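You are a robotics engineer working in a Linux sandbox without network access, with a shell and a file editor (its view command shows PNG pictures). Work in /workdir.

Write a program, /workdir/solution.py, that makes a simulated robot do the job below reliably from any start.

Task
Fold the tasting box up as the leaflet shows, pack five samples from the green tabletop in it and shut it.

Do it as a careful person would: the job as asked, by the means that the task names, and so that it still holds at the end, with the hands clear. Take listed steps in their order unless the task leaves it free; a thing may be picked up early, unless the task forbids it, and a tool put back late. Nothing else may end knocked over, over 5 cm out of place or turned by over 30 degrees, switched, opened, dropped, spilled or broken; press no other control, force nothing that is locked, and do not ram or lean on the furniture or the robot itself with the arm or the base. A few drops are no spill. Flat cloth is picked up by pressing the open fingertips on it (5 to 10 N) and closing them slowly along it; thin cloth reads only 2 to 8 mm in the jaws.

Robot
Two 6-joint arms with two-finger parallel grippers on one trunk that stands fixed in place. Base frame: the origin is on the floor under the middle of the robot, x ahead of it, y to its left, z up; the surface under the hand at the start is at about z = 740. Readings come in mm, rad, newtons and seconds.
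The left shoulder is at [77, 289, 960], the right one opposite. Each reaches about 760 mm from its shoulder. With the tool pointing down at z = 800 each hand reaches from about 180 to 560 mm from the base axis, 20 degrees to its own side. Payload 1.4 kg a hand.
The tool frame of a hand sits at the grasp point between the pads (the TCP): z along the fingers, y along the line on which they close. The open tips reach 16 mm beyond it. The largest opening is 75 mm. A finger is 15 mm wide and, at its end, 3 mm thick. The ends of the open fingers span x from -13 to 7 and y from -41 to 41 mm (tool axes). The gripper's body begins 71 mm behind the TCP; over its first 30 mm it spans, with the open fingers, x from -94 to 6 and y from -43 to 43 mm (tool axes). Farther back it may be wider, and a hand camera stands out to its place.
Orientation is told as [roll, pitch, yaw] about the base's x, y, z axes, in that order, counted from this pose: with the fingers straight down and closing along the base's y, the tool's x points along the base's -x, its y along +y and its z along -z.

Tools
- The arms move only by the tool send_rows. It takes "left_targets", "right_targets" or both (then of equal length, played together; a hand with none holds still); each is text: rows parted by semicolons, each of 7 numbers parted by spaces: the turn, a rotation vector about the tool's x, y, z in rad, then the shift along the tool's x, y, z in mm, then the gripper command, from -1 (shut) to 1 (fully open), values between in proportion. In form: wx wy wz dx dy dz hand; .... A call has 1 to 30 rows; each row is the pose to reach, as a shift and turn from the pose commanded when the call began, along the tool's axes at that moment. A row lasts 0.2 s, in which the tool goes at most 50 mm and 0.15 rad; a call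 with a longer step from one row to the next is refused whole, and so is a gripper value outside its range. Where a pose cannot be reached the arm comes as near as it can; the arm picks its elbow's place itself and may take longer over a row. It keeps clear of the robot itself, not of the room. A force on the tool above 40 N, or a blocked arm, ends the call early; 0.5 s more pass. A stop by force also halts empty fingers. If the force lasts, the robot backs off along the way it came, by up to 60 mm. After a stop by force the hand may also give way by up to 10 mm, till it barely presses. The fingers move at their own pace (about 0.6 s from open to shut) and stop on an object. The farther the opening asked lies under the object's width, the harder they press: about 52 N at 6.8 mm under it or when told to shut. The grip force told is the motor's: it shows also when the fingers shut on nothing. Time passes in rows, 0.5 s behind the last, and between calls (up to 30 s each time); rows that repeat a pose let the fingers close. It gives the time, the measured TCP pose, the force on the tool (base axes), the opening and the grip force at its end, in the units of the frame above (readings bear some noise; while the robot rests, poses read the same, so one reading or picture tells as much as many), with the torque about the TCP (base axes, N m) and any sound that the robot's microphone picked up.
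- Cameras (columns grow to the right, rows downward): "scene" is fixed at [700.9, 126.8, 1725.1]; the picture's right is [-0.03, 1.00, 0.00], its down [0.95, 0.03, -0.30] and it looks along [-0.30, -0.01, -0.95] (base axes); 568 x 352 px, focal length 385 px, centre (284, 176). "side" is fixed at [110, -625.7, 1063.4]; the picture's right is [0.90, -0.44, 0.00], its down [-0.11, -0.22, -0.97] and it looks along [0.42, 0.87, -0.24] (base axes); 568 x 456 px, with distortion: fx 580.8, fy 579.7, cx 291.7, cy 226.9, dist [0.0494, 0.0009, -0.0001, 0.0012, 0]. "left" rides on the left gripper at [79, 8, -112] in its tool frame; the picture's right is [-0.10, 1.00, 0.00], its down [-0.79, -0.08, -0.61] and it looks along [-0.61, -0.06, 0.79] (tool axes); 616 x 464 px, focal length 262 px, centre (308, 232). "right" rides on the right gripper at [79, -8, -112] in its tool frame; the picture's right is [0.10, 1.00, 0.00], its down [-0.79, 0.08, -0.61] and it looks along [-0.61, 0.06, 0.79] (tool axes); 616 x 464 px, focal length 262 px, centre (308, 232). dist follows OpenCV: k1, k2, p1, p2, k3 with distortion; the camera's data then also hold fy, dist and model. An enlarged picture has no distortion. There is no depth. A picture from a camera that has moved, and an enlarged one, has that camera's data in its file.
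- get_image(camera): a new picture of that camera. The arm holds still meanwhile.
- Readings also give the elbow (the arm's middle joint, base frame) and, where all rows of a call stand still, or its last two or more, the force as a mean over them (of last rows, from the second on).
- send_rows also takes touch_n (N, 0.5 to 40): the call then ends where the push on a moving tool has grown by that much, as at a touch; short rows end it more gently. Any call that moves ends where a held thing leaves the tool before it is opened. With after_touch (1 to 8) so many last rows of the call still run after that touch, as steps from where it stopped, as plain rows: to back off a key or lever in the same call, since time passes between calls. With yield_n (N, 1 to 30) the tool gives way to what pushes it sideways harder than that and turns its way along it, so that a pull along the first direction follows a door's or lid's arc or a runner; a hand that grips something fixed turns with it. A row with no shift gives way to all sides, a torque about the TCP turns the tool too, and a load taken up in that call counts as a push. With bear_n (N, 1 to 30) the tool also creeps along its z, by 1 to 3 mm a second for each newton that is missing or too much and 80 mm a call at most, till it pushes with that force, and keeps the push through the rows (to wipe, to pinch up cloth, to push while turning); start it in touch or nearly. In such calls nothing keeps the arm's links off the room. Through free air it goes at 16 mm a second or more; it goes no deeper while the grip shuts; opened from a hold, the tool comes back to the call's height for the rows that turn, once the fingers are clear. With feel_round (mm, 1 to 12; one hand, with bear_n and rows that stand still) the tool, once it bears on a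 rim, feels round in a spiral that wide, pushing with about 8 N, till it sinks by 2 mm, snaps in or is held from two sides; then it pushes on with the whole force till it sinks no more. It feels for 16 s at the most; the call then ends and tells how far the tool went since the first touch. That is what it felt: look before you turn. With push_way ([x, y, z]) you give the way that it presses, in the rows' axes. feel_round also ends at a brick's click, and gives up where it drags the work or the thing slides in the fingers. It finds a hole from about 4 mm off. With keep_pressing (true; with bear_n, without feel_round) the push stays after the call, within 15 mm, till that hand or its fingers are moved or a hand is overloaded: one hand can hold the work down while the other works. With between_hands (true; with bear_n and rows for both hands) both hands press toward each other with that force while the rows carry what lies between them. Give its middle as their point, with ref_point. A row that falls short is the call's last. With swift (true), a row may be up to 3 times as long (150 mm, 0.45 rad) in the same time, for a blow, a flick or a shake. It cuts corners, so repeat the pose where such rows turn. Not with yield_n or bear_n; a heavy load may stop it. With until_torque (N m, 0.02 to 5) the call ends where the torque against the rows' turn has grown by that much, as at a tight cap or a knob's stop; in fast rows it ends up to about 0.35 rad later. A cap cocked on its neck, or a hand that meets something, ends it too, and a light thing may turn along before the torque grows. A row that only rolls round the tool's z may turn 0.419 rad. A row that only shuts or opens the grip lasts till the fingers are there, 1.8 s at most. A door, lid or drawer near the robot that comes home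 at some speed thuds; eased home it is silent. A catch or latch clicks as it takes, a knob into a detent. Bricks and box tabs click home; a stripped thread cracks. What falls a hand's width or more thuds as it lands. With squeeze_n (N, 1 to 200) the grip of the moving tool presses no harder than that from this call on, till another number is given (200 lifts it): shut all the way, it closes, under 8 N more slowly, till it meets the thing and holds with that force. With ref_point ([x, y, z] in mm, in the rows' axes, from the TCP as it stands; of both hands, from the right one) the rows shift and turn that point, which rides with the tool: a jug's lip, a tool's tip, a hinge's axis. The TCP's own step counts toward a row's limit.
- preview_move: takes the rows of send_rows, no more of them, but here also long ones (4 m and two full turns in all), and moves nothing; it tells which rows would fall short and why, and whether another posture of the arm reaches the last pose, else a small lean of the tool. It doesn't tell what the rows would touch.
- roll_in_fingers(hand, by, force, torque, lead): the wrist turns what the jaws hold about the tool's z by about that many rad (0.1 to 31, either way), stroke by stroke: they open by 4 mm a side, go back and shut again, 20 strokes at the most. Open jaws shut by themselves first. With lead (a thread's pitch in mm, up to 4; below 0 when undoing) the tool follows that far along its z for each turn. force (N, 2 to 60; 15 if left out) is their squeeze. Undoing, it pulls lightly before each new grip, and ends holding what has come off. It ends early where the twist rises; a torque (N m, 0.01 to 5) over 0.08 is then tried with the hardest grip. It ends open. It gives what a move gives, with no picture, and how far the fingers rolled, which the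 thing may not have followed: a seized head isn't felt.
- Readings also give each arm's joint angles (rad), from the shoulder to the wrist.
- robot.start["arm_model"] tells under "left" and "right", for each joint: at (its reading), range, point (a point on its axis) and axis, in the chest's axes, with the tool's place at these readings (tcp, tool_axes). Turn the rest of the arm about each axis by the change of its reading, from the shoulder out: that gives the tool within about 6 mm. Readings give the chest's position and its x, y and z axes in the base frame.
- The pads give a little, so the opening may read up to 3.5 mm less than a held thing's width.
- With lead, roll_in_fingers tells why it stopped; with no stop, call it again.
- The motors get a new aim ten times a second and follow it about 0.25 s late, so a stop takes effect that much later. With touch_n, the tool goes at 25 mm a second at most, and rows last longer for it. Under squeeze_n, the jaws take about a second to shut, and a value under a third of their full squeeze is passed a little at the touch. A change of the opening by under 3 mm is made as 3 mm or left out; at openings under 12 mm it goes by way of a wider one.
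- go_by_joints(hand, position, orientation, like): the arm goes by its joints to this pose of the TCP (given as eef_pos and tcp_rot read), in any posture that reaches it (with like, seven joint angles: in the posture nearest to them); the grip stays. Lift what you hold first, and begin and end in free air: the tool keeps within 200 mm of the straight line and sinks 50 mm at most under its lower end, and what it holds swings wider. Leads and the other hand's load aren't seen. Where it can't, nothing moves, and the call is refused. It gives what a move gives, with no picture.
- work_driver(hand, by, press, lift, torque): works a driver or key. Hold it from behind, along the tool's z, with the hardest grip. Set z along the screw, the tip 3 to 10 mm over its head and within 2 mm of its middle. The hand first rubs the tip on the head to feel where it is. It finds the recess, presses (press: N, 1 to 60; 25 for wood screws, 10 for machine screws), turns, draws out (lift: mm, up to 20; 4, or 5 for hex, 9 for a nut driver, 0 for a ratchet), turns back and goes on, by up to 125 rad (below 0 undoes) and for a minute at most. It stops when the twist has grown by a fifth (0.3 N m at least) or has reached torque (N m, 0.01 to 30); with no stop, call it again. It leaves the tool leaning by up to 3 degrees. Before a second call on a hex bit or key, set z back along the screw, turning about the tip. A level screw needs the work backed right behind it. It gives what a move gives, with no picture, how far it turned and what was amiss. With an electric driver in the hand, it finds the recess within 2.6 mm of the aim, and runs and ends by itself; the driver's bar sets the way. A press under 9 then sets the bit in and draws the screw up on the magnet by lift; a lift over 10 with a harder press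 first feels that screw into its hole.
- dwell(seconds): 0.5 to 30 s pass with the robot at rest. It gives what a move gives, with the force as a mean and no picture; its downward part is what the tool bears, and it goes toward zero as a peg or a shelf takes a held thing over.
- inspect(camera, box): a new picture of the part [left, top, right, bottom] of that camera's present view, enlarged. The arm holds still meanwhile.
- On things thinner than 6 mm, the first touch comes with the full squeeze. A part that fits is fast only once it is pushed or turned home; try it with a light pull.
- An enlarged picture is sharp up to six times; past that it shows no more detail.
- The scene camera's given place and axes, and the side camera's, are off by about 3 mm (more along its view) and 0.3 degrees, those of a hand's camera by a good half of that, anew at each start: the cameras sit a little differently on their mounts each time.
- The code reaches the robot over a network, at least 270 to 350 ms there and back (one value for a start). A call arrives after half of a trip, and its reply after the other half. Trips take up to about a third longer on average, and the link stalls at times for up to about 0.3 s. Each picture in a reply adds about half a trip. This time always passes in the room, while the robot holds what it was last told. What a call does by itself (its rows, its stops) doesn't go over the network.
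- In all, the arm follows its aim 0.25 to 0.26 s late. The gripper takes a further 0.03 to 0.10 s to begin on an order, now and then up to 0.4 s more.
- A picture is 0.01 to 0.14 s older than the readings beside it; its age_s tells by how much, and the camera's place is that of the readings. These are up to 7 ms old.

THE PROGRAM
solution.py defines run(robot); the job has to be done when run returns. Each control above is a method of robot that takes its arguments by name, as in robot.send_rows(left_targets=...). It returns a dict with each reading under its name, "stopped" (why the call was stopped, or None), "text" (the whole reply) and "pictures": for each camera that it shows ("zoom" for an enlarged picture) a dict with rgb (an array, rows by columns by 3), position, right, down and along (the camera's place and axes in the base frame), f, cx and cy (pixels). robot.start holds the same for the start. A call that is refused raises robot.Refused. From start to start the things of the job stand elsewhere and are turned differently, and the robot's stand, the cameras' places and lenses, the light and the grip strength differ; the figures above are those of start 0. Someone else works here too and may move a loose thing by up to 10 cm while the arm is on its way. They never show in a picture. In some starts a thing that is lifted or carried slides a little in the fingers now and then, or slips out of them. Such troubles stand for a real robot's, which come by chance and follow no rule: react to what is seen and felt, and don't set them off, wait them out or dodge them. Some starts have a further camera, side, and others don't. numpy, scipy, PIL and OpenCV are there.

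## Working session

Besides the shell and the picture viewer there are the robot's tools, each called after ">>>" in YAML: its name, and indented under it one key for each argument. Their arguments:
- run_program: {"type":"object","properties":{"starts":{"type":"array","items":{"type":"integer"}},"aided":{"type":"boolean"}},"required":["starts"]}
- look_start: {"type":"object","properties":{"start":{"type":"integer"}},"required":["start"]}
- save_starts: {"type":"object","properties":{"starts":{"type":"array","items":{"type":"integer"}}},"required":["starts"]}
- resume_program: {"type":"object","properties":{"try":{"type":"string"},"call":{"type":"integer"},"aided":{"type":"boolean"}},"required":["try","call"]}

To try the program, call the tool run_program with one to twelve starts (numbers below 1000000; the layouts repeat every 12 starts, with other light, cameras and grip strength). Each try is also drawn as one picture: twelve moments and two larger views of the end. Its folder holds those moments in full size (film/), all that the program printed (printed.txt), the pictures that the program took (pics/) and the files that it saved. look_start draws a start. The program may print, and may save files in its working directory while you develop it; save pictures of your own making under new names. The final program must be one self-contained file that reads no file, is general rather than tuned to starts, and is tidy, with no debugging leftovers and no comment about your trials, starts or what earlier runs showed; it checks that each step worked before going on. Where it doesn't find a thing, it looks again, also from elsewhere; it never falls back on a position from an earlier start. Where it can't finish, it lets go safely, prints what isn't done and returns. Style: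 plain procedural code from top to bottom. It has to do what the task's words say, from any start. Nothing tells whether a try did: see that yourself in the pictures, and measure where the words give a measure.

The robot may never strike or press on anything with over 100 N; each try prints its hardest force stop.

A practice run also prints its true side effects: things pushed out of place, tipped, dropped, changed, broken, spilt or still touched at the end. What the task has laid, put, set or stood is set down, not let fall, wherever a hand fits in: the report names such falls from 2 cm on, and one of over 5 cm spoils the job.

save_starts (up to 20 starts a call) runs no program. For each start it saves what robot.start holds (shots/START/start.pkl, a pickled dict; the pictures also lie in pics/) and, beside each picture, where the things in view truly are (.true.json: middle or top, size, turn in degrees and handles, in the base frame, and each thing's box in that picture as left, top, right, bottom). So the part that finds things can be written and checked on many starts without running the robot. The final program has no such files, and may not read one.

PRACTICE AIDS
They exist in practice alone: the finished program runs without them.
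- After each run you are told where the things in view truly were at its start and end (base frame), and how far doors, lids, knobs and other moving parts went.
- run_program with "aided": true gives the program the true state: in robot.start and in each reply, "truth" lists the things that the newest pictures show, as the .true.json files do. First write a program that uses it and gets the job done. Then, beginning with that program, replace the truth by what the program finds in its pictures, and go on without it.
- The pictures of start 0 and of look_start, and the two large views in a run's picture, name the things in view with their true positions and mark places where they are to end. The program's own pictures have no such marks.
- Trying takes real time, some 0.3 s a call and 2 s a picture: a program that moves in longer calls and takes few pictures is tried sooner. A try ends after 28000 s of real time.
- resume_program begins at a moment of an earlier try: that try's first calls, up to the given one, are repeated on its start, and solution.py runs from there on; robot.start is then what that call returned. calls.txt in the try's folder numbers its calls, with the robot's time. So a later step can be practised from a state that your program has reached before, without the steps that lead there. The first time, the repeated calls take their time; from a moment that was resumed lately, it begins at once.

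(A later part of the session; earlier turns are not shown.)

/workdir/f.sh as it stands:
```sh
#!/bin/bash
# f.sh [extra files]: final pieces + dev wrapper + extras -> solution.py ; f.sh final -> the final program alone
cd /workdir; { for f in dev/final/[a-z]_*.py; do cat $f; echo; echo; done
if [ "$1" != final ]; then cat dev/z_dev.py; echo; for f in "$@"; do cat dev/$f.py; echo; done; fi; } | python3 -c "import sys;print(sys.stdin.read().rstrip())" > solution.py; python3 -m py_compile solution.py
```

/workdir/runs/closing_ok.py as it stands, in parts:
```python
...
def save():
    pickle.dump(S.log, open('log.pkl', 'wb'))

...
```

```bash
cd /workdir; ./f.sh final; cp -r dev/final dev/final_077; cp solution.py solution_077.py; diff solution_076.py solution.py; grep -n "open(\|pickle\|truth\|imwrite\|\.save(" solution.py; wc -l solution.py
```

```text
1084c1084,1086
<     """Whether the side is in reach with its crease on the table; a flat one's edge must not lie along the table's edge."""
---
>     """Whether the side is in reach with its crease on the table; a flat one's edge must not lie along the table's edge.
> 
>     A stroke may push the blank away from that side, so its centre of gravity needs some table to move onto."""
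1086c1088,1089
<     return (stands_safe(box, spare) and over_table(s * SIDE_U, 10, box) > spare - 4 and not on_the_brink
---
>     return (stands_safe(box, spare) and over_table(-s * 35, 65, box) > 13 + 2 * spare
>             and over_table(s * SIDE_U, 10, box) > spare - 4 and not on_the_brink
1178c1181
<     name, creases = side(s), 0
---
>     name = side(s)
1182c1185
<         moved = look(L, unsure=S.doubt)
---
>         moved, creases = look(L, unsure=S.doubt), S.creases[s]
1192c1195
<                 creases, S.box[name] = creases + 1, 80
---
>                 S.creases[s], S.box[name] = creases + 1, 80
1245c1248
<     """Presses the box's floor with the shut fingers and slides it to the goal, without turning it."""
---
>     """Presses the box's floor, where the table bears it, with the shut fingers and slides it to the goal without turning it."""
1247c1250
<         return tool((-20, 35, z), -90, (-lean, lean / 2), frame=frame_of(box))
---
>         return tool((*spot, z), -90, (-lean, lean / 2), frame=frame_of(box))
1250c1253,1255
<     lean = lean_to_reach(L, lambda lean: tool((-20, 35, 70), -90, (-lean, lean / 2)))
---
>     spot = max(((-20, 35), (0, 30), (20, 25), (40, 15), (40, -20)),
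>                key=lambda spot: min(32, *(over_table(*spot, box) for box in (S.box, via, goal))))
>     lean = lean_to_reach(L, lambda lean: tool((*spot, 70), -90, (-lean, lean / 2)))
1310a1316
>     S.creases = dict.fromkeys(END, 0)
1669a1676
>     S.box['tip'] = max(tip, 2)  # a held tray never lies quite level
1670a1678,1680
>     if not tip:
>         tip_tray(0)
>         look_at_tray(L)
2316 solution.py
```

>>> run_program:
  starts: [1012,1013,1014,1015,1016,1017,1018,1019,1020,1021,1022,1023]
  aided: false

```text
start 1012: the program ran to its end; ended at 1125 s after 422 calls; force stops 0; side effects: none; picture: runs/077_start1012/film.png
truly, at the start (base frame, mm): tasting box middle [342.0, -18.0, 741.0], turned 6.0 degrees; sample middle [471.0, -257.0, 751.0], turned -91.0 degrees; tasting box inside top [342.0, -16.0, 743.0], turned 6.0 degrees; sample middle [251.0, -246.0, 751.0], turned -72.0 degrees; sample middle [412.0, -264.0, 751.0], turned -92.0 degrees; sample middle [540.0, -306.0, 751.0], turned -108.0 degrees; sample middle [338.0, -270.0, 751.0], turned -101.0 degrees; tasting box left side middle [220.0, -31.0, 741.0], turned to 0.0 degrees (shut 90.0, open 0.0); tasting box left back ear middle [209.0, 70.0, 741.0], turned to 0.0 degrees (shut 90.0, open 0.0); tasting box back wall middle [330.0, 84.0, 741.0], turned to 0.0 degrees (shut 90.0, open 0.0); salver middle [350.0, -448.0, 750.0], turned -90.0 degrees; tasting box left front ear middle [232.0, -133.0, 741.0], turned to -0.0 degrees (shut 90.0, open 0.0); tasting box inner wall middle [360.0, -176.0, 741.0], turned to 0.0 degrees (shut 90.0, open 0.0); tasting box front wall middle [353.0, -119.0, 741.0], turned to -0.0 degrees (shut 90.0, open 0.0);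 tasting box wall top middle [357.0, -148.0, 741.0], turned to 0.0 degrees (shut 90.0, open 0.0); tasting box left lid wing middle [208.0, 171.0, 741.0], turned to 0.0 degrees (shut 90.0, open 0.0)
truly, at the end (base frame, mm): tasting box middle [421.0, 80.0, 741.0], turned -1.0 degrees; sample middle [489.0, 78.0, 754.0], turned -87.0 degrees; tasting box inside top [421.0, 81.0, 743.0], turned -1.0 degrees; sample middle [459.0, 81.0, 754.0], turned -87.0 degrees; sample middle [432.0, 79.0, 754.0], turned -83.0 degrees; sample middle [404.0, 81.0, 754.0], turned -81.0 degrees; sample middle [366.0, 81.0, 754.0], turned -89.0 degrees; salver middle [350.0, -448.0, 750.0], turned -90.0 degrees; tasting box left back ear middle [354.0, 154.0, 767.0], turned to 89.4 degrees (shut 90.0, open 0.0); tasting box back wall middle [422.0, 158.0, 767.0], turned to 87.4 degrees (shut 90.0, open 0.0); tasting box right back ear middle [490.0, 152.0, 767.0], turned to 89.5 degrees (shut 90.0, open 0.0); tasting box left lid wing middle [329.0, 85.0, 774.0], turned to 88.1 degrees (shut 90.0, open 0.0); tasting box left side middle [324.0, 81.0, 767.0], turned to 89.3 degrees (shut 90.0, open 0.0); tasting box lid middle [421.0, 87.0, 794.0], turned to 91.5 degrees (shut 90.0, open 0.0)
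truly, parts that move: tasting box left side turns from 90 (shut) to 0 (open) degrees: 0 at the start, 0 to 135 on the way, 89.3 at the end; tasting box left back ear turns from 90 (shut) to 0 (open) degrees: 0 at the start, -1.4 to 147.9 on the way, 89.4 at the end; tasting box back wall turns from 90 (shut) to 0 (open) degrees: 0 at the start, -1.3 to 90.5 on the way, 87.4 at the end; tasting box left front ear turns from 90 (shut) to 0 (open) degrees: -0 at the start, -1.4 to 147.4 on the way, 89.6 at the end; tasting box inner wall turns from 90 (shut) to 0 (open) degrees: 0 at the start, 0 to 110.7 on the way, 98.2 at the end; tasting box front wall turns from 90 (shut) to 0 (open) degrees: -0 at the start, -2.1 to 90.4 on the way, 89.5 at the end; tasting box wall top turns from 90 (shut) to 0 (open) degrees: 0 at the start, -0.1 to 98.1 on the way, 80.9 at the end; tasting box left lid wing turns from 90 (shut) to 0 (open) degrees: 0 at the start, 0 to 148.3 on the way, 88.1 at the end
packing the samples: the sample is not where it was; looking again
The box is folded, packed and shut.

start 1013: the program ran to its end; ended at 1118 s after 441 calls; force stops 1, the hardest at 40 N; side effects: none; picture: runs/077_start1013/film.png
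truly, at the start (base frame, mm): tasting box middle [530.0, 31.0, 741.0], turned 20.0 degrees; sample middle [467.0, -202.0, 751.0], turned -81.0 degrees; tasting box inside top [530.0, 32.0, 743.0], turned 20.0 degrees; sample middle [710.0, -226.0, 751.0], turned -119.0 degrees; sample middle [535.0, -242.0, 751.0], turned -89.0 degrees; sample middle [395.0, -220.0, 751.0], turned -100.0 degrees; sample middle [606.0, -278.0, 751.0], turned -116.0 degrees; tasting box left back ear middle [381.0, 86.0, 741.0], turned to 0.0 degrees (shut 90.0, open 0.0); tasting box left side middle [415.0, -10.0, 741.0], turned to -0.0 degrees (shut 90.0, open 0.0); tasting box left lid wing middle [357.0, 184.0, 741.0], turned to 0.0 degrees (shut 90.0, open 0.0); tasting box left front ear middle [450.0, -107.0, 741.0], turned to -0.0 degrees (shut 90.0, open 0.0); tasting box back wall middle [496.0, 127.0, 741.0], turned to 0.0 degrees (shut 90.0, open 0.0); tasting box lid middle [463.0, 219.0, 741.0], turned to 0.0 degrees (shut 90.0, open 0.0); tasting box front wall middle [565.0, -65.0, 741.0], turned to -0.0 degrees (shut 90.0, open 0.0); tasting box lid flap middle [432.0, 306.0, 741.0], turned to -0.0 degrees (shut 90.0, open 0.0); salver middle [500.0, -448.0, 750.0], turned -90.0 degrees
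truly, at the end (base frame, mm): tasting box middle [423.0, 81.0, 741.0], turned -1.0 degrees; sample middle [488.0, 81.0, 754.0], turned -90.0 degrees; tasting box inside top [423.0, 83.0, 743.0], turned -1.0 degrees; sample middle [461.0, 81.0, 754.0], turned -86.0 degrees; sample middle [433.0, 85.0, 754.0], turned -86.0 degrees; sample middle [404.0, 84.0, 754.0], turned -85.0 degrees; sample middle [368.0, 86.0, 754.0], turned -90.0 degrees; salver middle [500.0, -448.0, 750.0], turned -90.0 degrees; tasting box left back ear middle [357.0, 156.0, 767.0], turned to 89.4 degrees (shut 90.0, open 0.0); tasting box back wall middle [425.0, 159.0, 767.0], turned to 87.5 degrees (shut 90.0, open 0.0); tasting box right back ear middle [493.0, 153.0, 767.0], turned to 89.6 degrees (shut 90.0, open 0.0); tasting box left lid wing middle [331.0, 87.0, 774.0], turned to 88.1 degrees (shut 90.0, open 0.0); tasting box left side middle [326.0, 83.0, 767.0], turned to 89.3 degrees (shut 90.0, open 0.0); tasting box lid middle [423.0, 88.0, 793.0], turned to 92.1 degrees (shut 90.0, open 0.0)
truly, parts that move: tasting box left back ear turns from 90 (shut) to 0 (open) degrees: 0 at the start, -0.9 to 148 on the way, 89.4 at the end; tasting box left side turns from 90 (shut) to 0 (open) degrees: -0 at the start, -0 to 134.6 on the way, 89.3 at the end; tasting box left lid wing turns from 90 (shut) to 0 (open) degrees: 0 at the start, 0 to 148.7 on the way, 88.1 at the end; tasting box left front ear turns from 90 (shut) to 0 (open) degrees: -0 at the start, -1.1 to 146.1 on the way, 89.6 at the end; tasting box back wall turns from 90 (shut) to 0 (open) degrees: 0 at the start, -1.3 to 90.5 on the way, 87.5 at the end; tasting box lid turns from 90 (shut) to 0 (open) degrees: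 0 at the start, -8.1 to 92.1 on the way, 92.1 at the end; tasting box front wall turns from 90 (shut) to 0 (open) degrees: -0 at the start, -2.9 to 90.5 on the way, 89.5 at the end; tasting box lid flap turns from 90 (shut) to 0 (open) degrees: -0 at the start, -23.1 to 99.6 on the way, 87.3 at the end
raising the far side: stopped in row 6 (left hand): the force on the tool passed its limit at 40 N (the readings are from after the stop); the commanded pose is now the measured one; looking again
raising the sides: the left hand cannot reach there; looking again
raising the far side: stopped in row 6 (left hand): the held thing left the tool; the commanded pose is now the measured one; looking again
packing the samples: stopped in row 7 (right hand): the held thing left the tool; the commanded pose is now the measured one; looking again
The box is folded, packed and shut.

start 1014: the program ran to its end; ended at 1170 s after 438 calls; force stops 0; side effects: none; picture: runs/077_start1014/film.png
truly, at the start (base frame, mm): tasting box middle [487.0, 185.0, 741.0], turned -1.0 degrees; sample middle [570.0, -114.0, 751.0], turned -87.0 degrees; tasting box inside top [487.0, 187.0, 743.0], turned -1.0 degrees; sample middle [435.0, -125.0, 751.0], turned -100.0 degrees; sample middle [355.0, -50.0, 751.0], turned -76.0 degrees; sample middle [646.0, -100.0, 751.0], turned -72.0 degrees; sample middle [509.0, -81.0, 751.0], turned -97.0 degrees; tasting box left front ear middle [363.0, 85.0, 741.0], turned to -0.0 degrees (shut 90.0, open 0.0); tasting box left side middle [365.0, 188.0, 741.0], turned to -0.0 degrees (shut 90.0, open 0.0); tasting box front wall middle [485.0, 83.0, 741.0], turned to -0.0 degrees (shut 90.0, open 0.0); tasting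 box left back ear middle [367.0, 290.0, 741.0], turned to 0.0 degrees (shut 90.0, open 0.0); tasting box wall top middle [484.0, 54.0, 741.0], turned to 0.0 degrees (shut 90.0, open 0.0); tasting box inner wall middle [484.0, 26.0, 741.0], turned to 0.0 degrees (shut 90.0, open 0.0); tasting box back wall middle [489.0, 287.0, 741.0], turned to 0.0 degrees (shut 90.0, open 0.0); salver middle [450.0, -298.0, 750.0], turned -90.0 degrees; tasting box left lid wing middle [380.0, 390.0, 741.0], turned to 0.0 degrees (shut 90.0, open 0.0)
truly, at the end (base frame, mm): tasting box middle [411.0, 102.0, 741.0], turned 0.0 degrees; sample middle [483.0, 107.0, 754.0], turned -83.0 degrees; tasting box inside top [411.0, 104.0, 743.0], turned 0.0 degrees; sample middle [453.0, 100.0, 754.0], turned -89.0 degrees; sample middle [423.0, 103.0, 754.0], turned -86.0 degrees; sample middle [394.0, 100.0, 754.0], turned -83.0 degrees; sample middle [355.0, 104.0, 754.0], turned -88.0 degrees; salver middle [450.0, -298.0, 750.0], turned -90.0 degrees; tasting box left back ear middle [342.0, 176.0, 767.0], turned to 89.4 degrees (shut 90.0, open 0.0); tasting box back wall middle [411.0, 180.0, 767.0], turned to 87.5 degrees (shut 90.0, open 0.0); tasting box right back ear middle [479.0, 176.0, 767.0], turned to 89.6 degrees (shut 90.0, open 0.0); tasting box left lid wing middle [318.0, 106.0, 774.0], turned to 88.3 degrees (shut 90.0, open 0.0); tasting box left side middle [314.0, 102.0, 767.0], turned to 89.2 degrees (shut 90.0, open 0.0); tasting box lid middle [411.0, 109.0, 793.0], turned to 92.1 degrees (shut 90.0, open 0.0)
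truly, parts that move: tasting box left front ear turns from 90 (shut) to 0 (open) degrees: -0 at the start, -0.6 to 142.8 on the way, 89.6 at the end; tasting box left side turns from 90 (shut) to 0 (open) degrees: -0 at the start, -0 to 134.3 on the way, 89.2 at the end; tasting box front wall turns from 90 (shut) to 0 (open) degrees: -0 at the start, -1.9 to 90.4 on the way, 89.5 at the end; tasting box left back ear turns from 90 (shut) to 0 (open) degrees: 0 at the start, -0.9 to 148 on the way, 89.4 at the end; tasting box wall top turns from 90 (shut) to 0 (open) degrees: 0 at the start, -0.1 to 92 on the way, 79.8 at the end; tasting box inner wall turns from 90 (shut) to 0 (open) degrees: 0 at the start, -0.3 to 110.4 on the way, 99.4 at the end; tasting box back wall turns from 90 (shut) to 0 (open) degrees: 0 at the start, -1.8 to 90.5 on the way, 87.5 at the end; tasting box left lid wing turns from 90 (shut) to 0 (open) degrees: 0 at the start, 0 to 148.7 on the way, 88.3 at the end
The box is folded, packed and shut.

start 1015: the program ran to its end; ended at 1132 s after 435 calls; force stops 1, the hardest at 40 N; side effects: none; picture: runs/077_start1015/film.png
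truly, at the start (base frame, mm): tasting box middle [348.0, 45.0, 741.0], turned -21.0 degrees; sample middle [540.0, -226.0, 751.0], turned -100.0 degrees; tasting box inside top [349.0, 47.0, 743.0], turned -21.0 degrees; sample middle [423.0, -194.0, 751.0], turned -61.0 degrees; sample middle [256.0, -227.0, 751.0], turned -97.0 degrees; sample middle [516.0, -102.0, 751.0], turned -88.0 degrees; sample middle [323.0, -228.0, 751.0], turned -91.0 degrees; tasting box left side middle [234.0, 88.0, 741.0], turned to -0.0 degrees (shut 90.0, open 0.0); tasting box inner wall middle [292.0, -104.0, 741.0], turned to 0.0 degrees (shut 90.0, open 0.0); tasting box left front ear middle [198.0, -8.0, 741.0], turned to -0.0 degrees (shut 90.0, open 0.0); tasting box wall top middle [302.0, -78.0, 741.0], turned to 0.0 degrees (shut 90.0, open 0.0); tasting box front wall middle [312.0, -51.0, 741.0], turned to -0.0 degrees (shut 90.0, open 0.0); tasting box right front ear middle [426.0, -94.0, 741.0], turned to -0.0 degrees (shut 90.0, open 0.0); tasting box left back ear middle [270.0, 183.0, 741.0], turned to 0.0 degrees (shut 90.0, open 0.0); tasting box back wall middle [384.0, 141.0, 741.0], turned to 0.0 degrees (shut 90.0, open 0.0); salver middle [350.0, -398.0, 750.0], turned -90.0 degrees
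truly, at the end (base frame, mm): tasting box middle [424.0, 74.0, 741.0], turned 0.0 degrees; sample middle [494.0, 70.0, 754.0], turned -84.0 degrees; tasting box inside top [424.0, 76.0, 743.0], turned 0.0 degrees; sample middle [462.0, 77.0, 754.0], turned -87.0 degrees; sample middle [436.0, 76.0, 754.0], turned -84.0 degrees; sample middle [404.0, 74.0, 754.0], turned -84.0 degrees; sample middle [369.0, 74.0, 754.0], turned -88.0 degrees; salver middle [350.0, -398.0, 750.0], turned -90.0 degrees; tasting box left back ear middle [356.0, 147.0, 767.0], turned to 89.4 degrees (shut 90.0, open 0.0); tasting box back wall middle [424.0, 152.0, 767.0], turned to 87.5 degrees (shut 90.0, open 0.0); tasting box right back ear middle [492.0, 147.0, 767.0], turned to 89.6 degrees (shut 90.0, open 0.0); tasting box left lid wing middle [331.0, 77.0, 774.0], turned to 87.8 degrees (shut 90.0, open 0.0); tasting box left side middle [327.0, 73.0, 767.0], turned to 89.2 degrees (shut 90.0, open 0.0)
truly, parts that move: tasting box left side turns from 90 (shut) to 0 (open) degrees: -0 at the start, -0 to 135.1 on the way, 89.2 at the end; tasting box inner wall turns from 90 (shut) to 0 (open) degrees: 0 at the start, -0.1 to 110.3 on the way, 99.5 at the end; tasting box left front ear turns from 90 (shut) to 0 (open) degrees: -0 at the start, -1.8 to 146.6 on the way, 89.6 at the end; tasting box wall top turns from 90 (shut) to 0 (open) degrees: 0 at the start, -0.2 to 97.7 on the way, 79.7 at the end; tasting box front wall turns from 90 (shut) to 0 (open) degrees: -0 at the start, -1.5 to 90.6 on the way, 89.5 at the end; tasting box right front ear turns from 90 (shut) to 0 (open) degrees: -0 at the start, -1.8 to 140.2 on the way, 89.6 at the end; tasting box left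 back ear turns from 90 (shut) to 0 (open) degrees: 0 at the start, -1.7 to 148.3 on the way, 89.4 at the end; tasting box back wall turns from 90 (shut) to 0 (open) degrees: 0 at the start, -1.3 to 90.5 on the way, 87.5 at the end
raising the far side: stopped in row 6 (left hand): the force on the tool passed its limit at 40 N (the readings are from after the stop); the commanded pose is now the measured one; looking again
The box is folded, packed and shut.

start 1016: the program ran to its end; ended at 1222 s after 472 calls; force stops 3, the hardest at 40 N; side effects: none; picture: runs/077_start1016/film.png
truly, at the start (base frame, mm): tasting box middle [470.0, 35.0, 742.0], turned -5.0 degrees; sample middle [316.0, -150.0, 751.0], turned -101.0 degrees; tasting box inside top [470.0, 36.0, 743.0], turned -5.0 degrees; sample middle [394.0, -260.0, 751.0], turned -84.0 degrees; sample middle [510.0, -228.0, 751.0], turned -93.0 degrees; sample middle [577.0, -328.0, 751.0], turned -118.0 degrees; sample middle [462.0, -241.0, 751.0], turned -93.0 degrees; tasting box left side middle [348.0, 45.0, 742.0], turned to 0.0 degrees (shut 90.0, open 0.0); tasting box left front ear middle [340.0, -57.0, 741.0], turned to 0.0 degrees (shut 90.0, open 0.0); tasting box left back ear middle [357.0, 146.0, 742.0], turned to 0.0 degrees (shut 90.0, open 0.0); tasting box front wall middle [461.0, -67.0, 741.0], turned to 0.0 degrees (shut 90.0, open 0.0); tasting box wall top middle [459.0, -96.0, 741.0], turned to 0.0 degrees (shut 90.0, open 0.0); salver middle [400.0, -448.0, 750.0], turned -90.0 degrees; tasting box back wall middle [479.0, 136.0, 742.0], turned to -0.0 degrees (shut 90.0, open 0.0); tasting box inner wall middle [456.0, -124.0, 741.0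], turned to 0.0 degrees (shut 90.0, open 0.0); tasting box left lid wing middle [376.0, 246.0, 742.0], turned to 0.0 degrees (shut 90.0, open 0.0)
truly, at the end (base frame, mm): tasting box middle [420.0, 90.0, 741.0], turned -2.0 degrees; sample middle [486.0, 93.0, 754.0], turned -88.0 degrees; tasting box inside top [420.0, 92.0, 743.0], turned -2.0 degrees; sample middle [459.0, 95.0, 754.0], turned -84.0 degrees; sample middle [430.0, 90.0, 754.0], turned -88.0 degrees; sample middle [403.0, 96.0, 754.0], turned -83.0 degrees; sample middle [366.0, 88.0, 754.0], turned -90.0 degrees; salver middle [400.0, -448.0, 750.0], turned -90.0 degrees; tasting box left back ear middle [354.0, 166.0, 767.0], turned to 89.4 degrees (shut 90.0, open 0.0); tasting box back wall middle [423.0, 168.0, 767.0], turned to 87.4 degrees (shut 90.0, open 0.0); tasting box right back ear middle [491.0, 162.0, 767.0], turned to 89.4 degrees (shut 90.0, open 0.0); tasting box left lid wing middle [328.0, 97.0, 775.0], turned to 88.8 degrees (shut 90.0, open 0.0); tasting box left side middle [323.0, 93.0, 767.0], turned to 89.1 degrees (shut 90.0, open 0.0); tasting box lid middle [421.0, 98.0, 794.0], turned to 91.4 degrees (shut 90.0, open 0.0)
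truly, parts that move: tasting box left side turns from 90 (shut) to 0 (open) degrees: 0 at the start, 0 to 133.5 on the way, 89.1 at the end; tasting box left front ear turns from 90 (shut) to 0 (open) degrees: 0 at the start, -0.7 to 146.6 on the way, 89.6 at the end; tasting box left back ear turns from 90 (shut) to 0 (open) degrees: 0 at the start, -0.6 to 148.3 on the way, 89.4 at the end; tasting box front wall turns from 90 (shut) to 0 (open) degrees: 0 at the start, -1.5 to 90.5 on the way, 89.5 at the end; tasting box wall top turns from 90 (shut) to 0 (open) degrees: 0 at the start, -0.1 to 93.5 on the way, 79.1 at the end; tasting box back wall turns from 90 (shut) to 0 (open) degrees: -0 at the start, -1.9 to 90.5 on the way, 87.4 at the end; tasting box inner wall turns from 90 (shut) to 0 (open) degrees: 0 at the start, 0 to 111.9 on the way, 100.1 at the end; tasting box left lid wing turns from 90 (shut) to 0 (open) degrees: 0 at the start, 0 to 149.7 on the way, 88.8 at the end
raising the far side: stopped in row 6 (left hand): the force on the tool passed its limit at 40 N (the readings are from after the stop); the commanded pose is now the measured one; looking again
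raising the near side: stopped in row 4 (left hand): the force on the tool passed its limit at 40 N (the readings are from after the stop); the commanded pose is now the measured one; looking again
folding the front wall: stopped in row 9 (left hand): the force on the tool passed its limit at 40 N (the readings are from after the stop); the commanded pose is now the measured one; going on
The box is folded, packed and shut.

start 1017: the program ran to its end; ended at 1255 s after 485 calls; force stops 1, the hardest at 40 N; side effects: none; picture: runs/077_start1017/film.png
truly, at the start (base frame, mm): tasting box middle [452.0, 96.0, 741.0], turned 17.0 degrees; sample middle [503.0, -174.0, 751.0], turned -99.0 degrees; tasting box inside top [452.0, 98.0, 743.0], turned 17.0 degrees; sample middle [431.0, -176.0, 751.0], turned -74.0 degrees; sample middle [619.0, -237.0, 751.0], turned -87.0 degrees; sample middle [330.0, -149.0, 751.0], turned -96.0 degrees; sample middle [573.0, -230.0, 751.0], turned -91.0 degrees; tasting box left side middle [335.0, 61.0, 741.0], turned to -0.0 degrees (shut 90.0, open 0.0); tasting box left back ear middle [306.0, 158.0, 741.0], turned to 0.0 degrees (shut 90.0, open 0.0); tasting box left front ear middle [365.0, -37.0, 741.0], turned to -0.0 degrees (shut 90.0, open 0.0); tasting box back wall middle [422.0, 194.0, 741.0], turned to 0.0 degrees (shut 90.0, open 0.0); tasting box left lid wing middle [286.0, 257.0, 741.0], turned to 0.0 degrees (shut 90.0, open 0.0); tasting box front wall middle [482.0, -1.0, 741.0], turned to -0.0 degrees (shut 90.0, open 0.0); tasting box wall top middle [490.0, -29.0, 741.0], turned to 0.0 degrees (shut 90.0, open 0.0); tasting box lid middle [394.0, 287.0, 741.0], turned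 to 0.0 degrees (shut 90.0, open 0.0); salver middle [450.0, -398.0, 750.0], turned -90.0 degrees
truly, at the end (base frame, mm): tasting box middle [428.0, 76.0, 741.0], turned 1.0 degrees; sample middle [497.0, 78.0, 754.0], turned -85.0 degrees; tasting box inside top [428.0, 78.0, 743.0], turned 1.0 degrees; sample middle [467.0, 83.0, 754.0], turned -85.0 degrees; sample middle [439.0, 81.0, 754.0], turned -81.0 degrees; sample middle [412.0, 78.0, 754.0], turned -82.0 degrees; sample middle [375.0, 79.0, 754.0], turned -87.0 degrees; salver middle [450.0, -398.0, 750.0], turned -90.0 degrees; tasting box left back ear middle [359.0, 149.0, 767.0], turned to 89.4 degrees (shut 90.0, open 0.0); tasting box back wall middle [427.0, 154.0, 767.0], turned to 87.4 degrees (shut 90.0, open 0.0); tasting box right back ear middle [495.0, 151.0, 767.0], turned to 89.6 degrees (shut 90.0, open 0.0); tasting box left lid wing middle [336.0, 79.0, 774.0], turned to 88.8 degrees (shut 90.0, open 0.0); tasting box left side middle [331.0, 75.0, 767.0], turned to 89.1 degrees (shut 90.0, open 0.0); tasting box lid middle [428.0, 84.0, 794.0], turned to 91.4 degrees (shut 90.0, open 0.0)
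truly, parts that move: tasting box left side turns from 90 (shut) to 0 (open) degrees: -0 at the start, -0 to 131.4 on the way, 89.1 at the end; tasting box left back ear turns from 90 (shut) to 0 (open) degrees: 0 at the start, -0.6 to 148.1 on the way, 89.4 at the end; tasting box left front ear turns from 90 (shut) to 0 (open) degrees: -0 at the start, -0.5 to 147 on the way, 89.6 at the end; tasting box back wall turns from 90 (shut) to 0 (open) degrees: 0 at the start, -1.8 to 90.5 on the way, 87.4 at the end; tasting box left lid wing turns from 90 (shut) to 0 (open) degrees: 0 at the start, -0.1 to 151 on the way, 88.8 at the end; tasting box front wall turns from 90 (shut) to 0 (open) degrees: -0 at the start, -3.2 to 90.5 on the way, 89.5 at the end; tasting box wall top turns from 90 (shut) to 0 (open) degrees: 0 at the start, -0.1 to 90.8 on the way, 79.3 at the end; tasting box lid turns from 90 (shut) to 0 (open) degrees: 0 at the start, -8.1 to 91.4 on the way, 91.4 at the end
raising the near side: stopped in row 4 (left hand): the force on the tool passed its limit at 40 N (the readings are from after the stop); the commanded pose is now the measured one; looking again
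packing the samples: the sample is not where it was; looking again
The box is folded, packed and shut.

start 1018: the program ran to its end; ended at 1120 s after 441 calls; force stops 0; side effects: none; picture: runs/077_start1018/film.png
truly, at the start (base frame, mm): tasting box middle [499.0, 162.0, 741.0], turned 6.0 degrees; sample middle [616.0, -125.0, 751.0], turned -87.0 degrees; tasting box inside top [499.0, 164.0, 743.0], turned 6.0 degrees; sample middle [379.0, -109.0, 751.0], turned -89.0 degrees; sample middle [472.0, -94.0, 751.0], turned -104.0 degrees; sample middle [554.0, -96.0, 751.0], turned -76.0 degrees; sample middle [669.0, -68.0, 751.0], turned -97.0 degrees; tasting box left side middle [378.0, 150.0, 741.0], turned to -0.0 degrees (shut 90.0, open 0.0); tasting box left front ear middle [388.0, 48.0, 741.0], turned to -0.0 degrees (shut 90.0, open 0.0); tasting box left back ear middle [368.0, 251.0, 741.0], turned to 0.0 degrees (shut 90.0, open 0.0); salver middle [500.0, -298.0, 750.0], turned -90.0 degrees; tasting box inner wall middle [515.0, 3.0, 741.0], turned to 0.0 degrees (shut 90.0, open 0.0); tasting box wall top middle [512.0, 32.0, 741.0], turned to 0.0 degrees (shut 90.0, open 0.0); tasting box front wall middle [509.0, 60.0, 741.0], turned to -0.0 degrees (shut 90.0, open 0.0); tasting box left lid wing middle [368.0, 353.0, 741.0], turned to 0.0 degrees (shut 90.0, open 0.0); tasting box back wall middle [489.0, 264.0, 741.0], turned to 0.0 degrees (shut 90.0, open 0.0)
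truly, at the end (base frame, mm): tasting box middle [425.0, 75.0, 741.0], turned -1.0 degrees; sample middle [493.0, 72.0, 754.0], turned -93.0 degrees; tasting box inside top [425.0, 77.0, 743.0], turned -1.0 degrees; sample middle [464.0, 81.0, 754.0], turned -83.0 degrees; sample middle [438.0, 79.0, 754.0], turned -82.0 degrees; sample middle [408.0, 83.0, 754.0], turned -81.0 degrees; sample middle [370.0, 78.0, 754.0], turned -89.0 degrees; salver middle [500.0, -298.0, 750.0], turned -90.0 degrees; tasting box left back ear middle [358.0, 149.0, 767.0], turned to 89.4 degrees (shut 90.0, open 0.0); tasting box back wall middle [426.0, 153.0, 767.0], turned to 87.4 degrees (shut 90.0, open 0.0); tasting box right back ear middle [494.0, 148.0, 767.0], turned to 89.4 degrees (shut 90.0, open 0.0); tasting box left lid wing middle [332.0, 80.0, 775.0], turned to 88.2 degrees (shut 90.0, open 0.0); tasting box left side middle [328.0, 76.0, 767.0], turned to 89.4 degrees (shut 90.0, open 0.0)
truly, parts that move: tasting box left side turns from 90 (shut) to 0 (open) degrees: -0 at the start, -0 to 127.9 on the way, 89.4 at the end; tasting box left front ear turns from 90 (shut) to 0 (open) degrees: -0 at the start, -1 to 147 on the way, 89.6 at the end; tasting box left back ear turns from 90 (shut) to 0 (open) degrees: 0 at the start, -1.4 to 147.9 on the way, 89.4 at the end; tasting box inner wall turns from 90 (shut) to 0 (open) degrees: 0 at the start, 0 to 109.7 on the way, 98.7 at the end; tasting box wall top turns from 90 (shut) to 0 (open) degrees: 0 at the start, -0.1 to 98.1 on the way, 80.4 at the end; tasting box front wall turns from 90 (shut) to 0 (open) degrees: -0 at the start, -1.1 to 90.4 on the way, 89.5 at the end; tasting box left lid wing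 turns from 90 (shut) to 0 (open) degrees: 0 at the start, 0 to 150.1 on the way, 88.2 at the end; tasting box back wall turns from 90 (shut) to 0 (open) degrees: 0 at the start, -1.2 to 90.5 on the way, 87.4 at the end
The box is folded, packed and shut.

start 1019: the program ran to its end; ended at 1312 s after 508 calls; force stops 0; side effects: none; picture: runs/077_start1019/film.png
truly, at the start (base frame, mm): tasting box middle [405.0, 178.0, 741.0], turned 19.0 degrees; sample middle [314.0, -92.0, 751.0], turned -101.0 degrees; tasting box inside top [404.0, 179.0, 743.0], turned 19.0 degrees; sample middle [377.0, -121.0, 751.0], turned -103.0 degrees; sample middle [547.0, -116.0, 751.0], turned -121.0 degrees; sample middle [440.0, -89.0, 751.0], turned -99.0 degrees; sample middle [239.0, -81.0, 751.0], turned -101.0 degrees; tasting box left side middle [289.0, 138.0, 741.0], turned to -0.0 degrees (shut 90.0, open 0.0); tasting box left front ear middle [323.0, 41.0, 741.0], turned to -0.0 degrees (shut 90.0, open 0.0); tasting box front wall middle [438.0, 81.0, 741.0], turned to -0.0 degrees (shut 90.0, open 0.0); tasting box left back ear middle [256.0, 234.0, 741.0], turned to 0.0 degrees (shut 90.0, open 0.0); tasting box wall top middle [448.0, 54.0, 741.0], turned to 0.0 degrees (shut 90.0, open 0.0); tasting box inner wall middle [457.0, 27.0, 741.0], turned to 0.0 degrees (shut 90.0, open 0.0); salver middle [350.0, -298.0, 750.0], turned -90.0 degrees; tasting box back wall middle [371.0, 274.0, 741.0], turned to 0.0 degrees (shut 90.0, open 0.0); tasting box right side middle [520.0, 218.0, 741.0], turned to -0.0 degrees (shut 90.0, open 0.0)
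truly, at the end (base frame, mm): tasting box middle [454.0, 41.0, 741.0], turned -4.0 degrees; sample middle [519.0, 40.0, 754.0], turned -95.0 degrees; tasting box inside top [454.0, 42.0, 743.0], turned -4.0 degrees; sample middle [492.0, 45.0, 754.0], turned -89.0 degrees; sample middle [466.0, 46.0, 754.0], turned -85.0 degrees; sample middle [410.0, 56.0, 754.0], turned -114.0 degrees; sample middle [374.0, 72.0, 755.0], turned 86.0 degrees; salver middle [350.0, -298.0, 750.0], turned -90.0 degrees; tasting box left lid wing middle [367.0, 126.0, 852.0], turned to 87.5 degrees (shut 90.0, open 0.0); tasting box lid middle [461.0, 139.0, 852.0], turned to 47.5 degrees (shut 90.0, open 0.0); tasting box lid flap middle [459.0, 113.0, 937.0], turned to 38.7 degrees (shut 90.0, open 0.0); tasting box left back ear middle [392.0, 119.0, 767.0], turned to 88.1 degrees (shut 90.0, open 0.0); tasting box back wall middle [461.0, 133.0, 761.0], turned to 50.9 degrees (shut 90.0, open 0.0)
truly, parts that move: tasting box left side turns from 90 (shut) to 0 (open) degrees: -0 at the start, -0 to 134.6 on the way, 89.6 at the end; tasting box left front ear turns from 90 (shut) to 0 (open) degrees: -0 at the start, -0.8 to 147.1 on the way, 89.6 at the end; tasting box front wall turns from 90 (shut) to 0 (open) degrees: -0 at the start, -1.3 to 90.5 on the way, 89.5 at the end; tasting box left back ear turns from 90 (shut) to 0 (open) degrees: 0 at the start, -1.9 to 148.3 on the way, 88.1 at the end; tasting box wall top turns from 90 (shut) to 0 (open) degrees: 0 at the start, -0.1 to 98.5 on the way, 80.9 at the end; tasting box inner wall turns from 90 (shut) to 0 (open) degrees: 0 at the start, 0 to 110.9 on the way, 98.2 at the end; tasting box back wall turns from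 90 (shut) to 0 (open) degrees: 0 at the start, -1.3 to 90.5 on the way, 50.9 at the end; tasting box right side turns from 90 (shut) to 0 (open) degrees: -0 at the start, -0 to 135.6 on the way, 89 at the end
packing the samples: stopped in row 16 (right hand): the held thing left the tool; the commanded pose is now the measured one; looking again
A sample was missed or has slipped; looking again
Stopped (the box was lost from sight). Not done: shutting the lid

start 1020: the program ran to its end; ended at 1094 s after 411 calls; force stops 0; side effects: none; picture: runs/077_start1020/film.png
truly, at the start (base frame, mm): tasting box middle [419.0, 137.0, 741.0], turned 5.0 degrees; sample middle [547.0, -97.0, 751.0], turned -93.0 degrees; tasting box inside top [418.0, 139.0, 743.0], turned 5.0 degrees; sample middle [363.0, -113.0, 751.0], turned -84.0 degrees; sample middle [502.0, -109.0, 751.0], turned -87.0 degrees; sample middle [447.0, -107.0, 751.0], turned -86.0 degrees; sample middle [621.0, -152.0, 751.0], turned -75.0 degrees; tasting box left side middle [297.0, 127.0, 741.0], turned to -0.0 degrees (shut 90.0, open 0.0); tasting box left front ear middle [306.0, 24.0, 741.0], turned to -0.0 degrees (shut 90.0, open 0.0); tasting box left back ear middle [288.0, 228.0, 741.0], turned to 0.0 degrees (shut 90.0, open 0.0); tasting box front wall middle [427.0, 35.0, 741.0], turned to -0.0 degrees (shut 90.0, open 0.0); tasting box back wall middle [410.0, 239.0, 741.0], turned to 0.0 degrees (shut 90.0, open 0.0); tasting box wall top middle [430.0, 6.0, 741.0], turned to 0.0 degrees (shut 90.0, open 0.0); tasting box inner wall middle [432.0, -22.0, 741.0], turned to 0.0 degrees (shut 90.0, open 0.0); tasting box left lid wing middle [291.0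, 329.0, 741.0], turned to 0.0 degrees (shut 90.0, open 0.0); tasting box right side middle [540.0, 147.0, 741.0], turned to -0.0 degrees (shut 90.0, open 0.0)
truly, at the end (base frame, mm): tasting box middle [423.0, 79.0, 741.0], turned -1.0 degrees; sample middle [493.0, 78.0, 754.0], turned -86.0 degrees; tasting box inside top [423.0, 80.0, 743.0], turned -1.0 degrees; sample middle [461.0, 80.0, 754.0], turned -88.0 degrees; sample middle [434.0, 80.0, 754.0], turned -84.0 degrees; sample middle [405.0, 83.0, 754.0], turned -85.0 degrees; sample middle [369.0, 80.0, 754.0], turned -90.0 degrees; salver middle [450.0, -298.0, 750.0], turned -90.0 degrees; tasting box left back ear middle [356.0, 154.0, 767.0], turned to 89.4 degrees (shut 90.0, open 0.0); tasting box back wall middle [425.0, 156.0, 767.0], turned to 87.4 degrees (shut 90.0, open 0.0); tasting box right back ear middle [493.0, 151.0, 767.0], turned to 89.5 degrees (shut 90.0, open 0.0); tasting box left lid wing middle [330.0, 84.0, 774.0], turned to 88.1 degrees (shut 90.0, open 0.0); tasting box left side middle [326.0, 81.0, 767.0], turned to 89.4 degrees (shut 90.0, open 0.0); tasting box lid middle [423.0, 86.0, 794.0], turned to 91.5 degrees (shut 90.0, open 0.0)
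truly, parts that move: tasting box left side turns from 90 (shut) to 0 (open) degrees: -0 at the start, -0 to 134.6 on the way, 89.4 at the end; tasting box left front ear turns from 90 (shut) to 0 (open) degrees: -0 at the start, -0.8 to 146.5 on the way, 89.6 at the end; tasting box left back ear turns from 90 (shut) to 0 (open) degrees: 0 at the start, -0.7 to 148.4 on the way, 89.4 at the end; tasting box front wall turns from 90 (shut) to 0 (open) degrees: -0 at the start, -1.4 to 90.5 on the way, 89.5 at the end; tasting box back wall turns from 90 (shut) to 0 (open) degrees: 0 at the start, -1.3 to 90.5 on the way, 87.4 at the end; tasting box wall top turns from 90 (shut) to 0 (open) degrees: 0 at the start, -0.1 to 98.5 on the way, 80.8 at the end; tasting box inner wall turns from 90 (shut) to 0 (open) degrees: 0 at the start, 0 to 109.6 on the way, 98.3 at the end; tasting box left lid wing turns from 90 (shut) to 0 (open) degrees: 0 at the start, 0 to 149.3 on the way, 88.1 at the end
packing the samples: the sample is not where it was; looking again
The box is folded, packed and shut.

start 1021: the program ran to its end; ended at 1080 s after 402 calls; force stops 0; side effects: none; picture: runs/077_start1021/film.png
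truly, at the start (base frame, mm): tasting box middle [448.0, 135.0, 741.0], turned 7.0 degrees; sample middle [459.0, -127.0, 751.0], turned -95.0 degrees; tasting box inside top [448.0, 137.0, 743.0], turned 7.0 degrees; sample middle [586.0, -145.0, 751.0], turned -96.0 degrees; sample middle [337.0, -111.0, 751.0], turned -96.0 degrees; sample middle [277.0, -69.0, 751.0], turned -82.0 degrees; sample middle [523.0, -116.0, 751.0], turned -88.0 degrees; tasting box left side middle [327.0, 120.0, 741.0], turned to -0.0 degrees (shut 90.0, open 0.0); tasting box left front ear middle [340.0, 18.0, 741.0], turned to -0.0 degrees (shut 90.0, open 0.0); tasting box left back ear middle [314.0, 221.0, 741.0], turned to 0.0 degrees (shut 90.0, open 0.0); tasting box front wall middle [461.0, 34.0, 741.0], turned to -0.0 degrees (shut 90.0, open 0.0); tasting box back wall middle [435.0, 237.0, 741.0], turned to 0.0 degrees (shut 90.0, open 0.0); tasting box inner wall middle [468.0, -23.0, 741.0], turned to 0.0 degrees (shut 90.0, open 0.0); tasting box wall top middle [464.0, 5.0, 741.0], turned to 0.0 degrees (shut 90.0, open 0.0); salver middle [400.0, -298.0, 750.0], turned -90.0 degrees; tasting box left lid wing middle [312.0, 322.0, 741.0], turned to 0.0 degrees (shut 90.0, open 0.0)
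truly, at the end (base frame, mm): tasting box middle [421.0, 77.0, 741.0], turned -1.0 degrees; sample middle [491.0, 77.0, 754.0], turned -84.0 degrees; tasting box inside top [421.0, 79.0, 743.0], turned -1.0 degrees; sample middle [460.0, 77.0, 754.0], turned -87.0 degrees; sample middle [430.0, 81.0, 754.0], turned -85.0 degrees; sample middle [401.0, 77.0, 754.0], turned -86.0 degrees; sample middle [365.0, 79.0, 754.0], turned -90.0 degrees; salver middle [400.0, -298.0, 750.0], turned -90.0 degrees; tasting box left back ear middle [354.0, 152.0, 767.0], turned to 89.4 degrees (shut 90.0, open 0.0); tasting box back wall middle [422.0, 155.0, 767.0], turned to 87.4 degrees (shut 90.0, open 0.0); tasting box right back ear middle [490.0, 150.0, 767.0], turned to 89.5 degrees (shut 90.0, open 0.0); tasting box left lid wing middle [328.0, 83.0, 774.0], turned to 87.8 degrees (shut 90.0, open 0.0); tasting box left side middle [324.0, 79.0, 767.0], turned to 89.3 degrees (shut 90.0, open 0.0); tasting box lid middle [421.0, 85.0, 794.0], turned to 91.5 degrees (shut 90.0, open 0.0)
truly, parts that move: tasting box left side turns from 90 (shut) to 0 (open) degrees: -0 at the start, -0 to 130.3 on the way, 89.3 at the end; tasting box left front ear turns from 90 (shut) to 0 (open) degrees: -0 at the start, -0.9 to 146.7 on the way, 89.6 at the end; tasting box left back ear turns from 90 (shut) to 0 (open) degrees: 0 at the start, -1.4 to 148.3 on the way, 89.4 at the end; tasting box front wall turns from 90 (shut) to 0 (open) degrees: -0 at the start, -2 to 90.5 on the way, 89.5 at the end; tasting box back wall turns from 90 (shut) to 0 (open) degrees: 0 at the start, -1.6 to 90.5 on the way, 87.4 at the end; tasting box inner wall turns from 90 (shut) to 0 (open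) degrees: 0 at the start, 0 to 110 on the way, 99.6 at the end; tasting box wall top turns from 90 (shut) to 0 (open) degrees: 0 at the start, -0.1 to 98.4 on the way, 79.5 at the end; tasting box left lid wing turns from 90 (shut) to 0 (open) degrees: 0 at the start, 0 to 147.7 on the way, 87.8 at the end
The box is folded, packed and shut.

start 1022: the program ran to its end; ended at 1172 s after 457 calls; force stops 0; side effects: none; picture: runs/077_start1022/film.png
truly, at the start (base frame, mm): tasting box middle [327.0, 119.0, 741.0], turned 11.0 degrees; sample middle [339.0, -158.0, 751.0], turned -73.0 degrees; tasting box inside top [326.0, 121.0, 743.0], turned 11.0 degrees; sample middle [242.0, -139.0, 751.0], turned -70.0 degrees; sample middle [460.0, -127.0, 751.0], turned -93.0 degrees; sample middle [410.0, -180.0, 751.0], turned -86.0 degrees; sample middle [515.0, -108.0, 751.0], turned -90.0 degrees; tasting box left side middle [207.0, 95.0, 741.0], turned to -0.0 degrees (shut 90.0, open 0.0); tasting box left front ear middle [227.0, -6.0, 741.0], turned to -0.0 degrees (shut 90.0, open 0.0); tasting box front wall middle [347.0, 19.0, 741.0], turned to -0.0 degrees (shut 90.0, open 0.0); salver middle [350.0, -348.0, 750.0], turned -90.0 degrees; tasting box wall top middle [353.0, -9.0, 741.0], turned to 0.0 degrees (shut 90.0, open 0.0); tasting box inner wall middle [358.0, -37.0, 741.0], turned to 0.0 degrees (shut 90.0, open 0.0); tasting box left back ear middle [187.0, 195.0, 741.0], turned to 0.0 degrees (shut 90.0, open 0.0); tasting box back wall middle [306.0, 219.0, 741.0], turned to 0.0 degrees (shut 90.0, open 0.0); tasting box right side middle [446.0, 143.0, 741.0], turned to -0.0 degrees (shut 90.0, open 0.0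)
truly, at the end (base frame, mm): tasting box middle [422.0, 77.0, 741.0], turned 0.0 degrees; sample middle [487.0, 81.0, 754.0], turned -87.0 degrees; tasting box inside top [422.0, 79.0, 743.0], turned 0.0 degrees; sample middle [461.0, 78.0, 754.0], turned -84.0 degrees; sample middle [431.0, 79.0, 754.0], turned -86.0 degrees; sample middle [400.0, 80.0, 754.0], turned -85.0 degrees; sample middle [365.0, 79.0, 754.0], turned -89.0 degrees; salver middle [350.0, -348.0, 750.0], turned -90.0 degrees; tasting box left back ear middle [355.0, 151.0, 767.0], turned to 89.4 degrees (shut 90.0, open 0.0); tasting box back wall middle [423.0, 155.0, 767.0], turned to 87.5 degrees (shut 90.0, open 0.0); tasting box right back ear middle [491.0, 150.0, 767.0], turned to 89.6 degrees (shut 90.0, open 0.0); tasting box left lid wing middle [330.0, 82.0, 774.0], turned to 88.5 degrees (shut 90.0, open 0.0); tasting box left side middle [326.0, 78.0, 767.0], turned to 89.4 degrees (shut 90.0, open 0.0)
truly, parts that move: tasting box left side turns from 90 (shut) to 0 (open) degrees: -0 at the start, -0 to 134.1 on the way, 89.4 at the end; tasting box left front ear turns from 90 (shut) to 0 (open) degrees: -0 at the start, -0.7 to 147.1 on the way, 89.6 at the end; tasting box front wall turns from 90 (shut) to 0 (open) degrees: -0 at the start, -1.1 to 90.4 on the way, 89.5 at the end; tasting box wall top turns from 90 (shut) to 0 (open) degrees: 0 at the start, -0.1 to 95.1 on the way, 80 at the end; tasting box inner wall turns from 90 (shut) to 0 (open) degrees: 0 at the start, 0 to 110.2 on the way, 99.1 at the end; tasting box left back ear turns from 90 (shut) to 0 (open) degrees: 0 at the start, -0.6 to 148.3 on the way, 89.4 at the end; tasting box back wall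 turns from 90 (shut) to 0 (open) degrees: 0 at the start, -1.7 to 90.5 on the way, 87.5 at the end; tasting box right side turns from 90 (shut) to 0 (open) degrees: -0 at the start, -0 to 133.2 on the way, 88.7 at the end
The box is folded, packed and shut.

start 1023: the program ran to its end; ended at 1210 s after 491 calls; force stops 0; side effects: none; picture: runs/077_start1023/film.png
truly, at the start (base frame, mm): tasting box middle [504.0, 191.0, 741.0], turned 16.0 degrees; sample middle [406.0, -59.0, 751.0], turned -86.0 degrees; tasting box inside top [504.0, 193.0, 743.0], turned 16.0 degrees; sample middle [486.0, -72.0, 751.0], turned -96.0 degrees; sample middle [719.0, 3.0, 751.0], turned -88.0 degrees; sample middle [596.0, -65.0, 751.0], turned -109.0 degrees; sample middle [535.0, -68.0, 751.0], turned -94.0 degrees; tasting box left back ear middle [359.0, 255.0, 741.0], turned to 0.0 degrees (shut 90.0, open 0.0); tasting box left side middle [387.0, 157.0, 741.0], turned to -0.0 degrees (shut 90.0, open 0.0); tasting box left lid wing middle [342.0, 355.0, 741.0], turned to 0.0 degrees (shut 90.0, open 0.0); tasting box left front ear middle [415.0, 59.0, 741.0], turned to -0.0 degrees (shut 90.0, open 0.0); salver middle [500.0, -248.0, 750.0], turned -90.0 degrees; tasting box back wall middle [476.0, 289.0, 741.0], turned to 0.0 degrees (shut 90.0, open 0.0); tasting box lid middle [450.0, 383.0, 741.0], turned to 0.0 degrees (shut 90.0, open 0.0); tasting box front wall middle [533.0, 93.0, 741.0], turned to -0.0 degrees (shut 90.0, open 0.0); tasting box inner wall middle [548.0, 38.0, 741.0], turned to 0.0 degrees (shut 90.0, open 0.0)
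truly, at the end (base frame, mm): tasting box middle [421.0, 94.0, 741.0], turned 0.0 degrees; sample middle [490.0, 92.0, 754.0], turned -88.0 degrees; tasting box inside top [421.0, 95.0, 743.0], turned 0.0 degrees; sample middle [460.0, 99.0, 754.0], turned -87.0 degrees; sample middle [430.0, 103.0, 754.0], turned -85.0 degrees; sample middle [405.0, 101.0, 754.0], turned -85.0 degrees; sample middle [368.0, 95.0, 754.0], turned -88.0 degrees; tasting box left back ear middle [352.0, 167.0, 767.0], turned to 89.4 degrees (shut 90.0, open 0.0); tasting box back wall middle [420.0, 171.0, 767.0], turned to 87.5 degrees (shut 90.0, open 0.0); salver middle [500.0, -248.0, 750.0], turned -90.0 degrees; tasting box right back ear middle [489.0, 168.0, 767.0], turned to 89.7 degrees (shut 90.0, open 0.0); tasting box left lid wing middle [328.0, 97.0, 774.0], turned to 88.6 degrees (shut 90.0, open 0.0); tasting box left side middle [324.0, 93.0, 767.0], turned to 89.7 degrees (shut 90.0, open 0.0); tasting box lid middle [421.0, 101.0, 793.0], turned to 92.1 degrees (shut 90.0, open 0.0)
truly, parts that move: tasting box left back ear turns from 90 (shut) to 0 (open) degrees: 0 at the start, -1.7 to 147.7 on the way, 89.4 at the end; tasting box left side turns from 90 (shut) to 0 (open) degrees: -0 at the start, -0 to 130.8 on the way, 89.7 at the end; tasting box left lid wing turns from 90 (shut) to 0 (open) degrees: 0 at the start, 0 to 151 on the way, 88.6 at the end; tasting box left front ear turns from 90 (shut) to 0 (open) degrees: -0 at the start, -0.5 to 147.1 on the way, 89.6 at the end; tasting box back wall turns from 90 (shut) to 0 (open) degrees: 0 at the start, -1.4 to 90.5 on the way, 87.5 at the end; tasting box lid turns from 90 (shut) to 0 (open)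 degrees: 0 at the start, -7.6 to 92.1 on the way, 92.1 at the end; tasting box front wall turns from 90 (shut) to 0 (open) degrees: -0 at the start, -1.5 to 90.5 on the way, 89.5 at the end; tasting box inner wall turns from 90 (shut) to 0 (open) degrees: 0 at the start, 0 to 111.2 on the way, 99.7 at the end
The box is folded, packed and shut.
```

```bash
cd /workdir; python3 - <<'E'
import glob
from PIL import Image, ImageDraw
ims=[]
for s in range(1012,1024):
    f=sorted(glob.glob(f'runs/077_start{s}/pics/*_zoom.png'))[-1]
    im=Image.open(f).convert('RGB').resize((480,298)); ImageDraw.Draw(im).text((4,4),str(s),fill='red'); ims.append(im)
M=Image.new('RGB',(480*4,298*3))
for i,im in enumerate(ims): M.paste(im,(i%4*480,i//4*298))
M.save('/tmp/m.png')
E
tail -60 runs/077_start1019/calls.txt | cut -c1-200; ls runs/077_start1019/pics | grep png | tail -30
```

```text
449 1159.3 s send_rows
450 1163.1 s send_rows
451 1167.0 s send_rows
452 1168.1 s go_by_joints
453 1172.3 s send_rows
454 1172.8 s get_image
455 1173.3 s get_image
456 1173.8 s inspect
457 1176.6 s send_rows
458 1178.2 s send_rows
459 1179.4 s send_rows
460 1180.9 s send_rows
461 1187.8 s send_rows
462 1191.0 s send_rows
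463 1192.6 s send_rows
464 1194.1 s send_rows
465 1200.9 s send_rows
466 1202.9 s send_rows
467 1204.3 s send_rows
468 1205.8 s send_rows
469 1207.2 s send_rows
470 1214.2 s send_rows
471 1217.5 s send_rows
472 1218.0 s inspect
473 1222.8 s send_rows
474 1223.3 s inspect
475 1227.9 s send_rows
476 1228.3 s get_image
477 1228.8 s get_image
478 1229.4 s inspect
479 1232.2 s send_rows
480 1233.4 s send_rows
481 1234.9 s send_rows
482 1236.4 s send_rows
483 1237.9 s send_rows
484 1244.7 s send_rows
485 1246.2 s send_rows
486 1247.7 s send_rows
487 1254.6 s send_rows
488 1256.4 s send_rows
489 1257.9 s send_rows
490 1259.3 s send_rows
491 1260.8 s send_rows
492 1267.8 s send_rows
493 1271.1 s send_rows
494 1271.4 s inspect
495 1276.0 s send_rows
496 1276.5 s inspect
497 1283.7 s send_rows
498 1287.1 s send_rows
499 1288.6 s send_rows
500 1290.0 s send_rows
501 1291.5 s send_rows
502 1298.5 s send_rows
503 1301.8 s send_rows
504 1302.2 s inspect
505 1302.8 s inspect
506 1306.5 s send_rows
507 1311.0 s send_rows
508 1311.5 s inspect
461_zoom.png
463_right.png
466_right.png
472_zoom.png
473_zoom.png
475_zoom.png
476_right.png
478_zoom.png
479_right.png
481_zoom.png
482_right.png
484_zoom.png
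485_right.png
487_zoom.png
489_right.png
491_right.png
496_zoom.png
506_left.png
507_right.png
508_zoom.png
525_zoom.png
527_zoom.png
529_left.png
530_right.png
531_zoom.png
548_zoom.png
550_zoom.png
558_zoom.png
559_zoom.png
562_zoom.png
```

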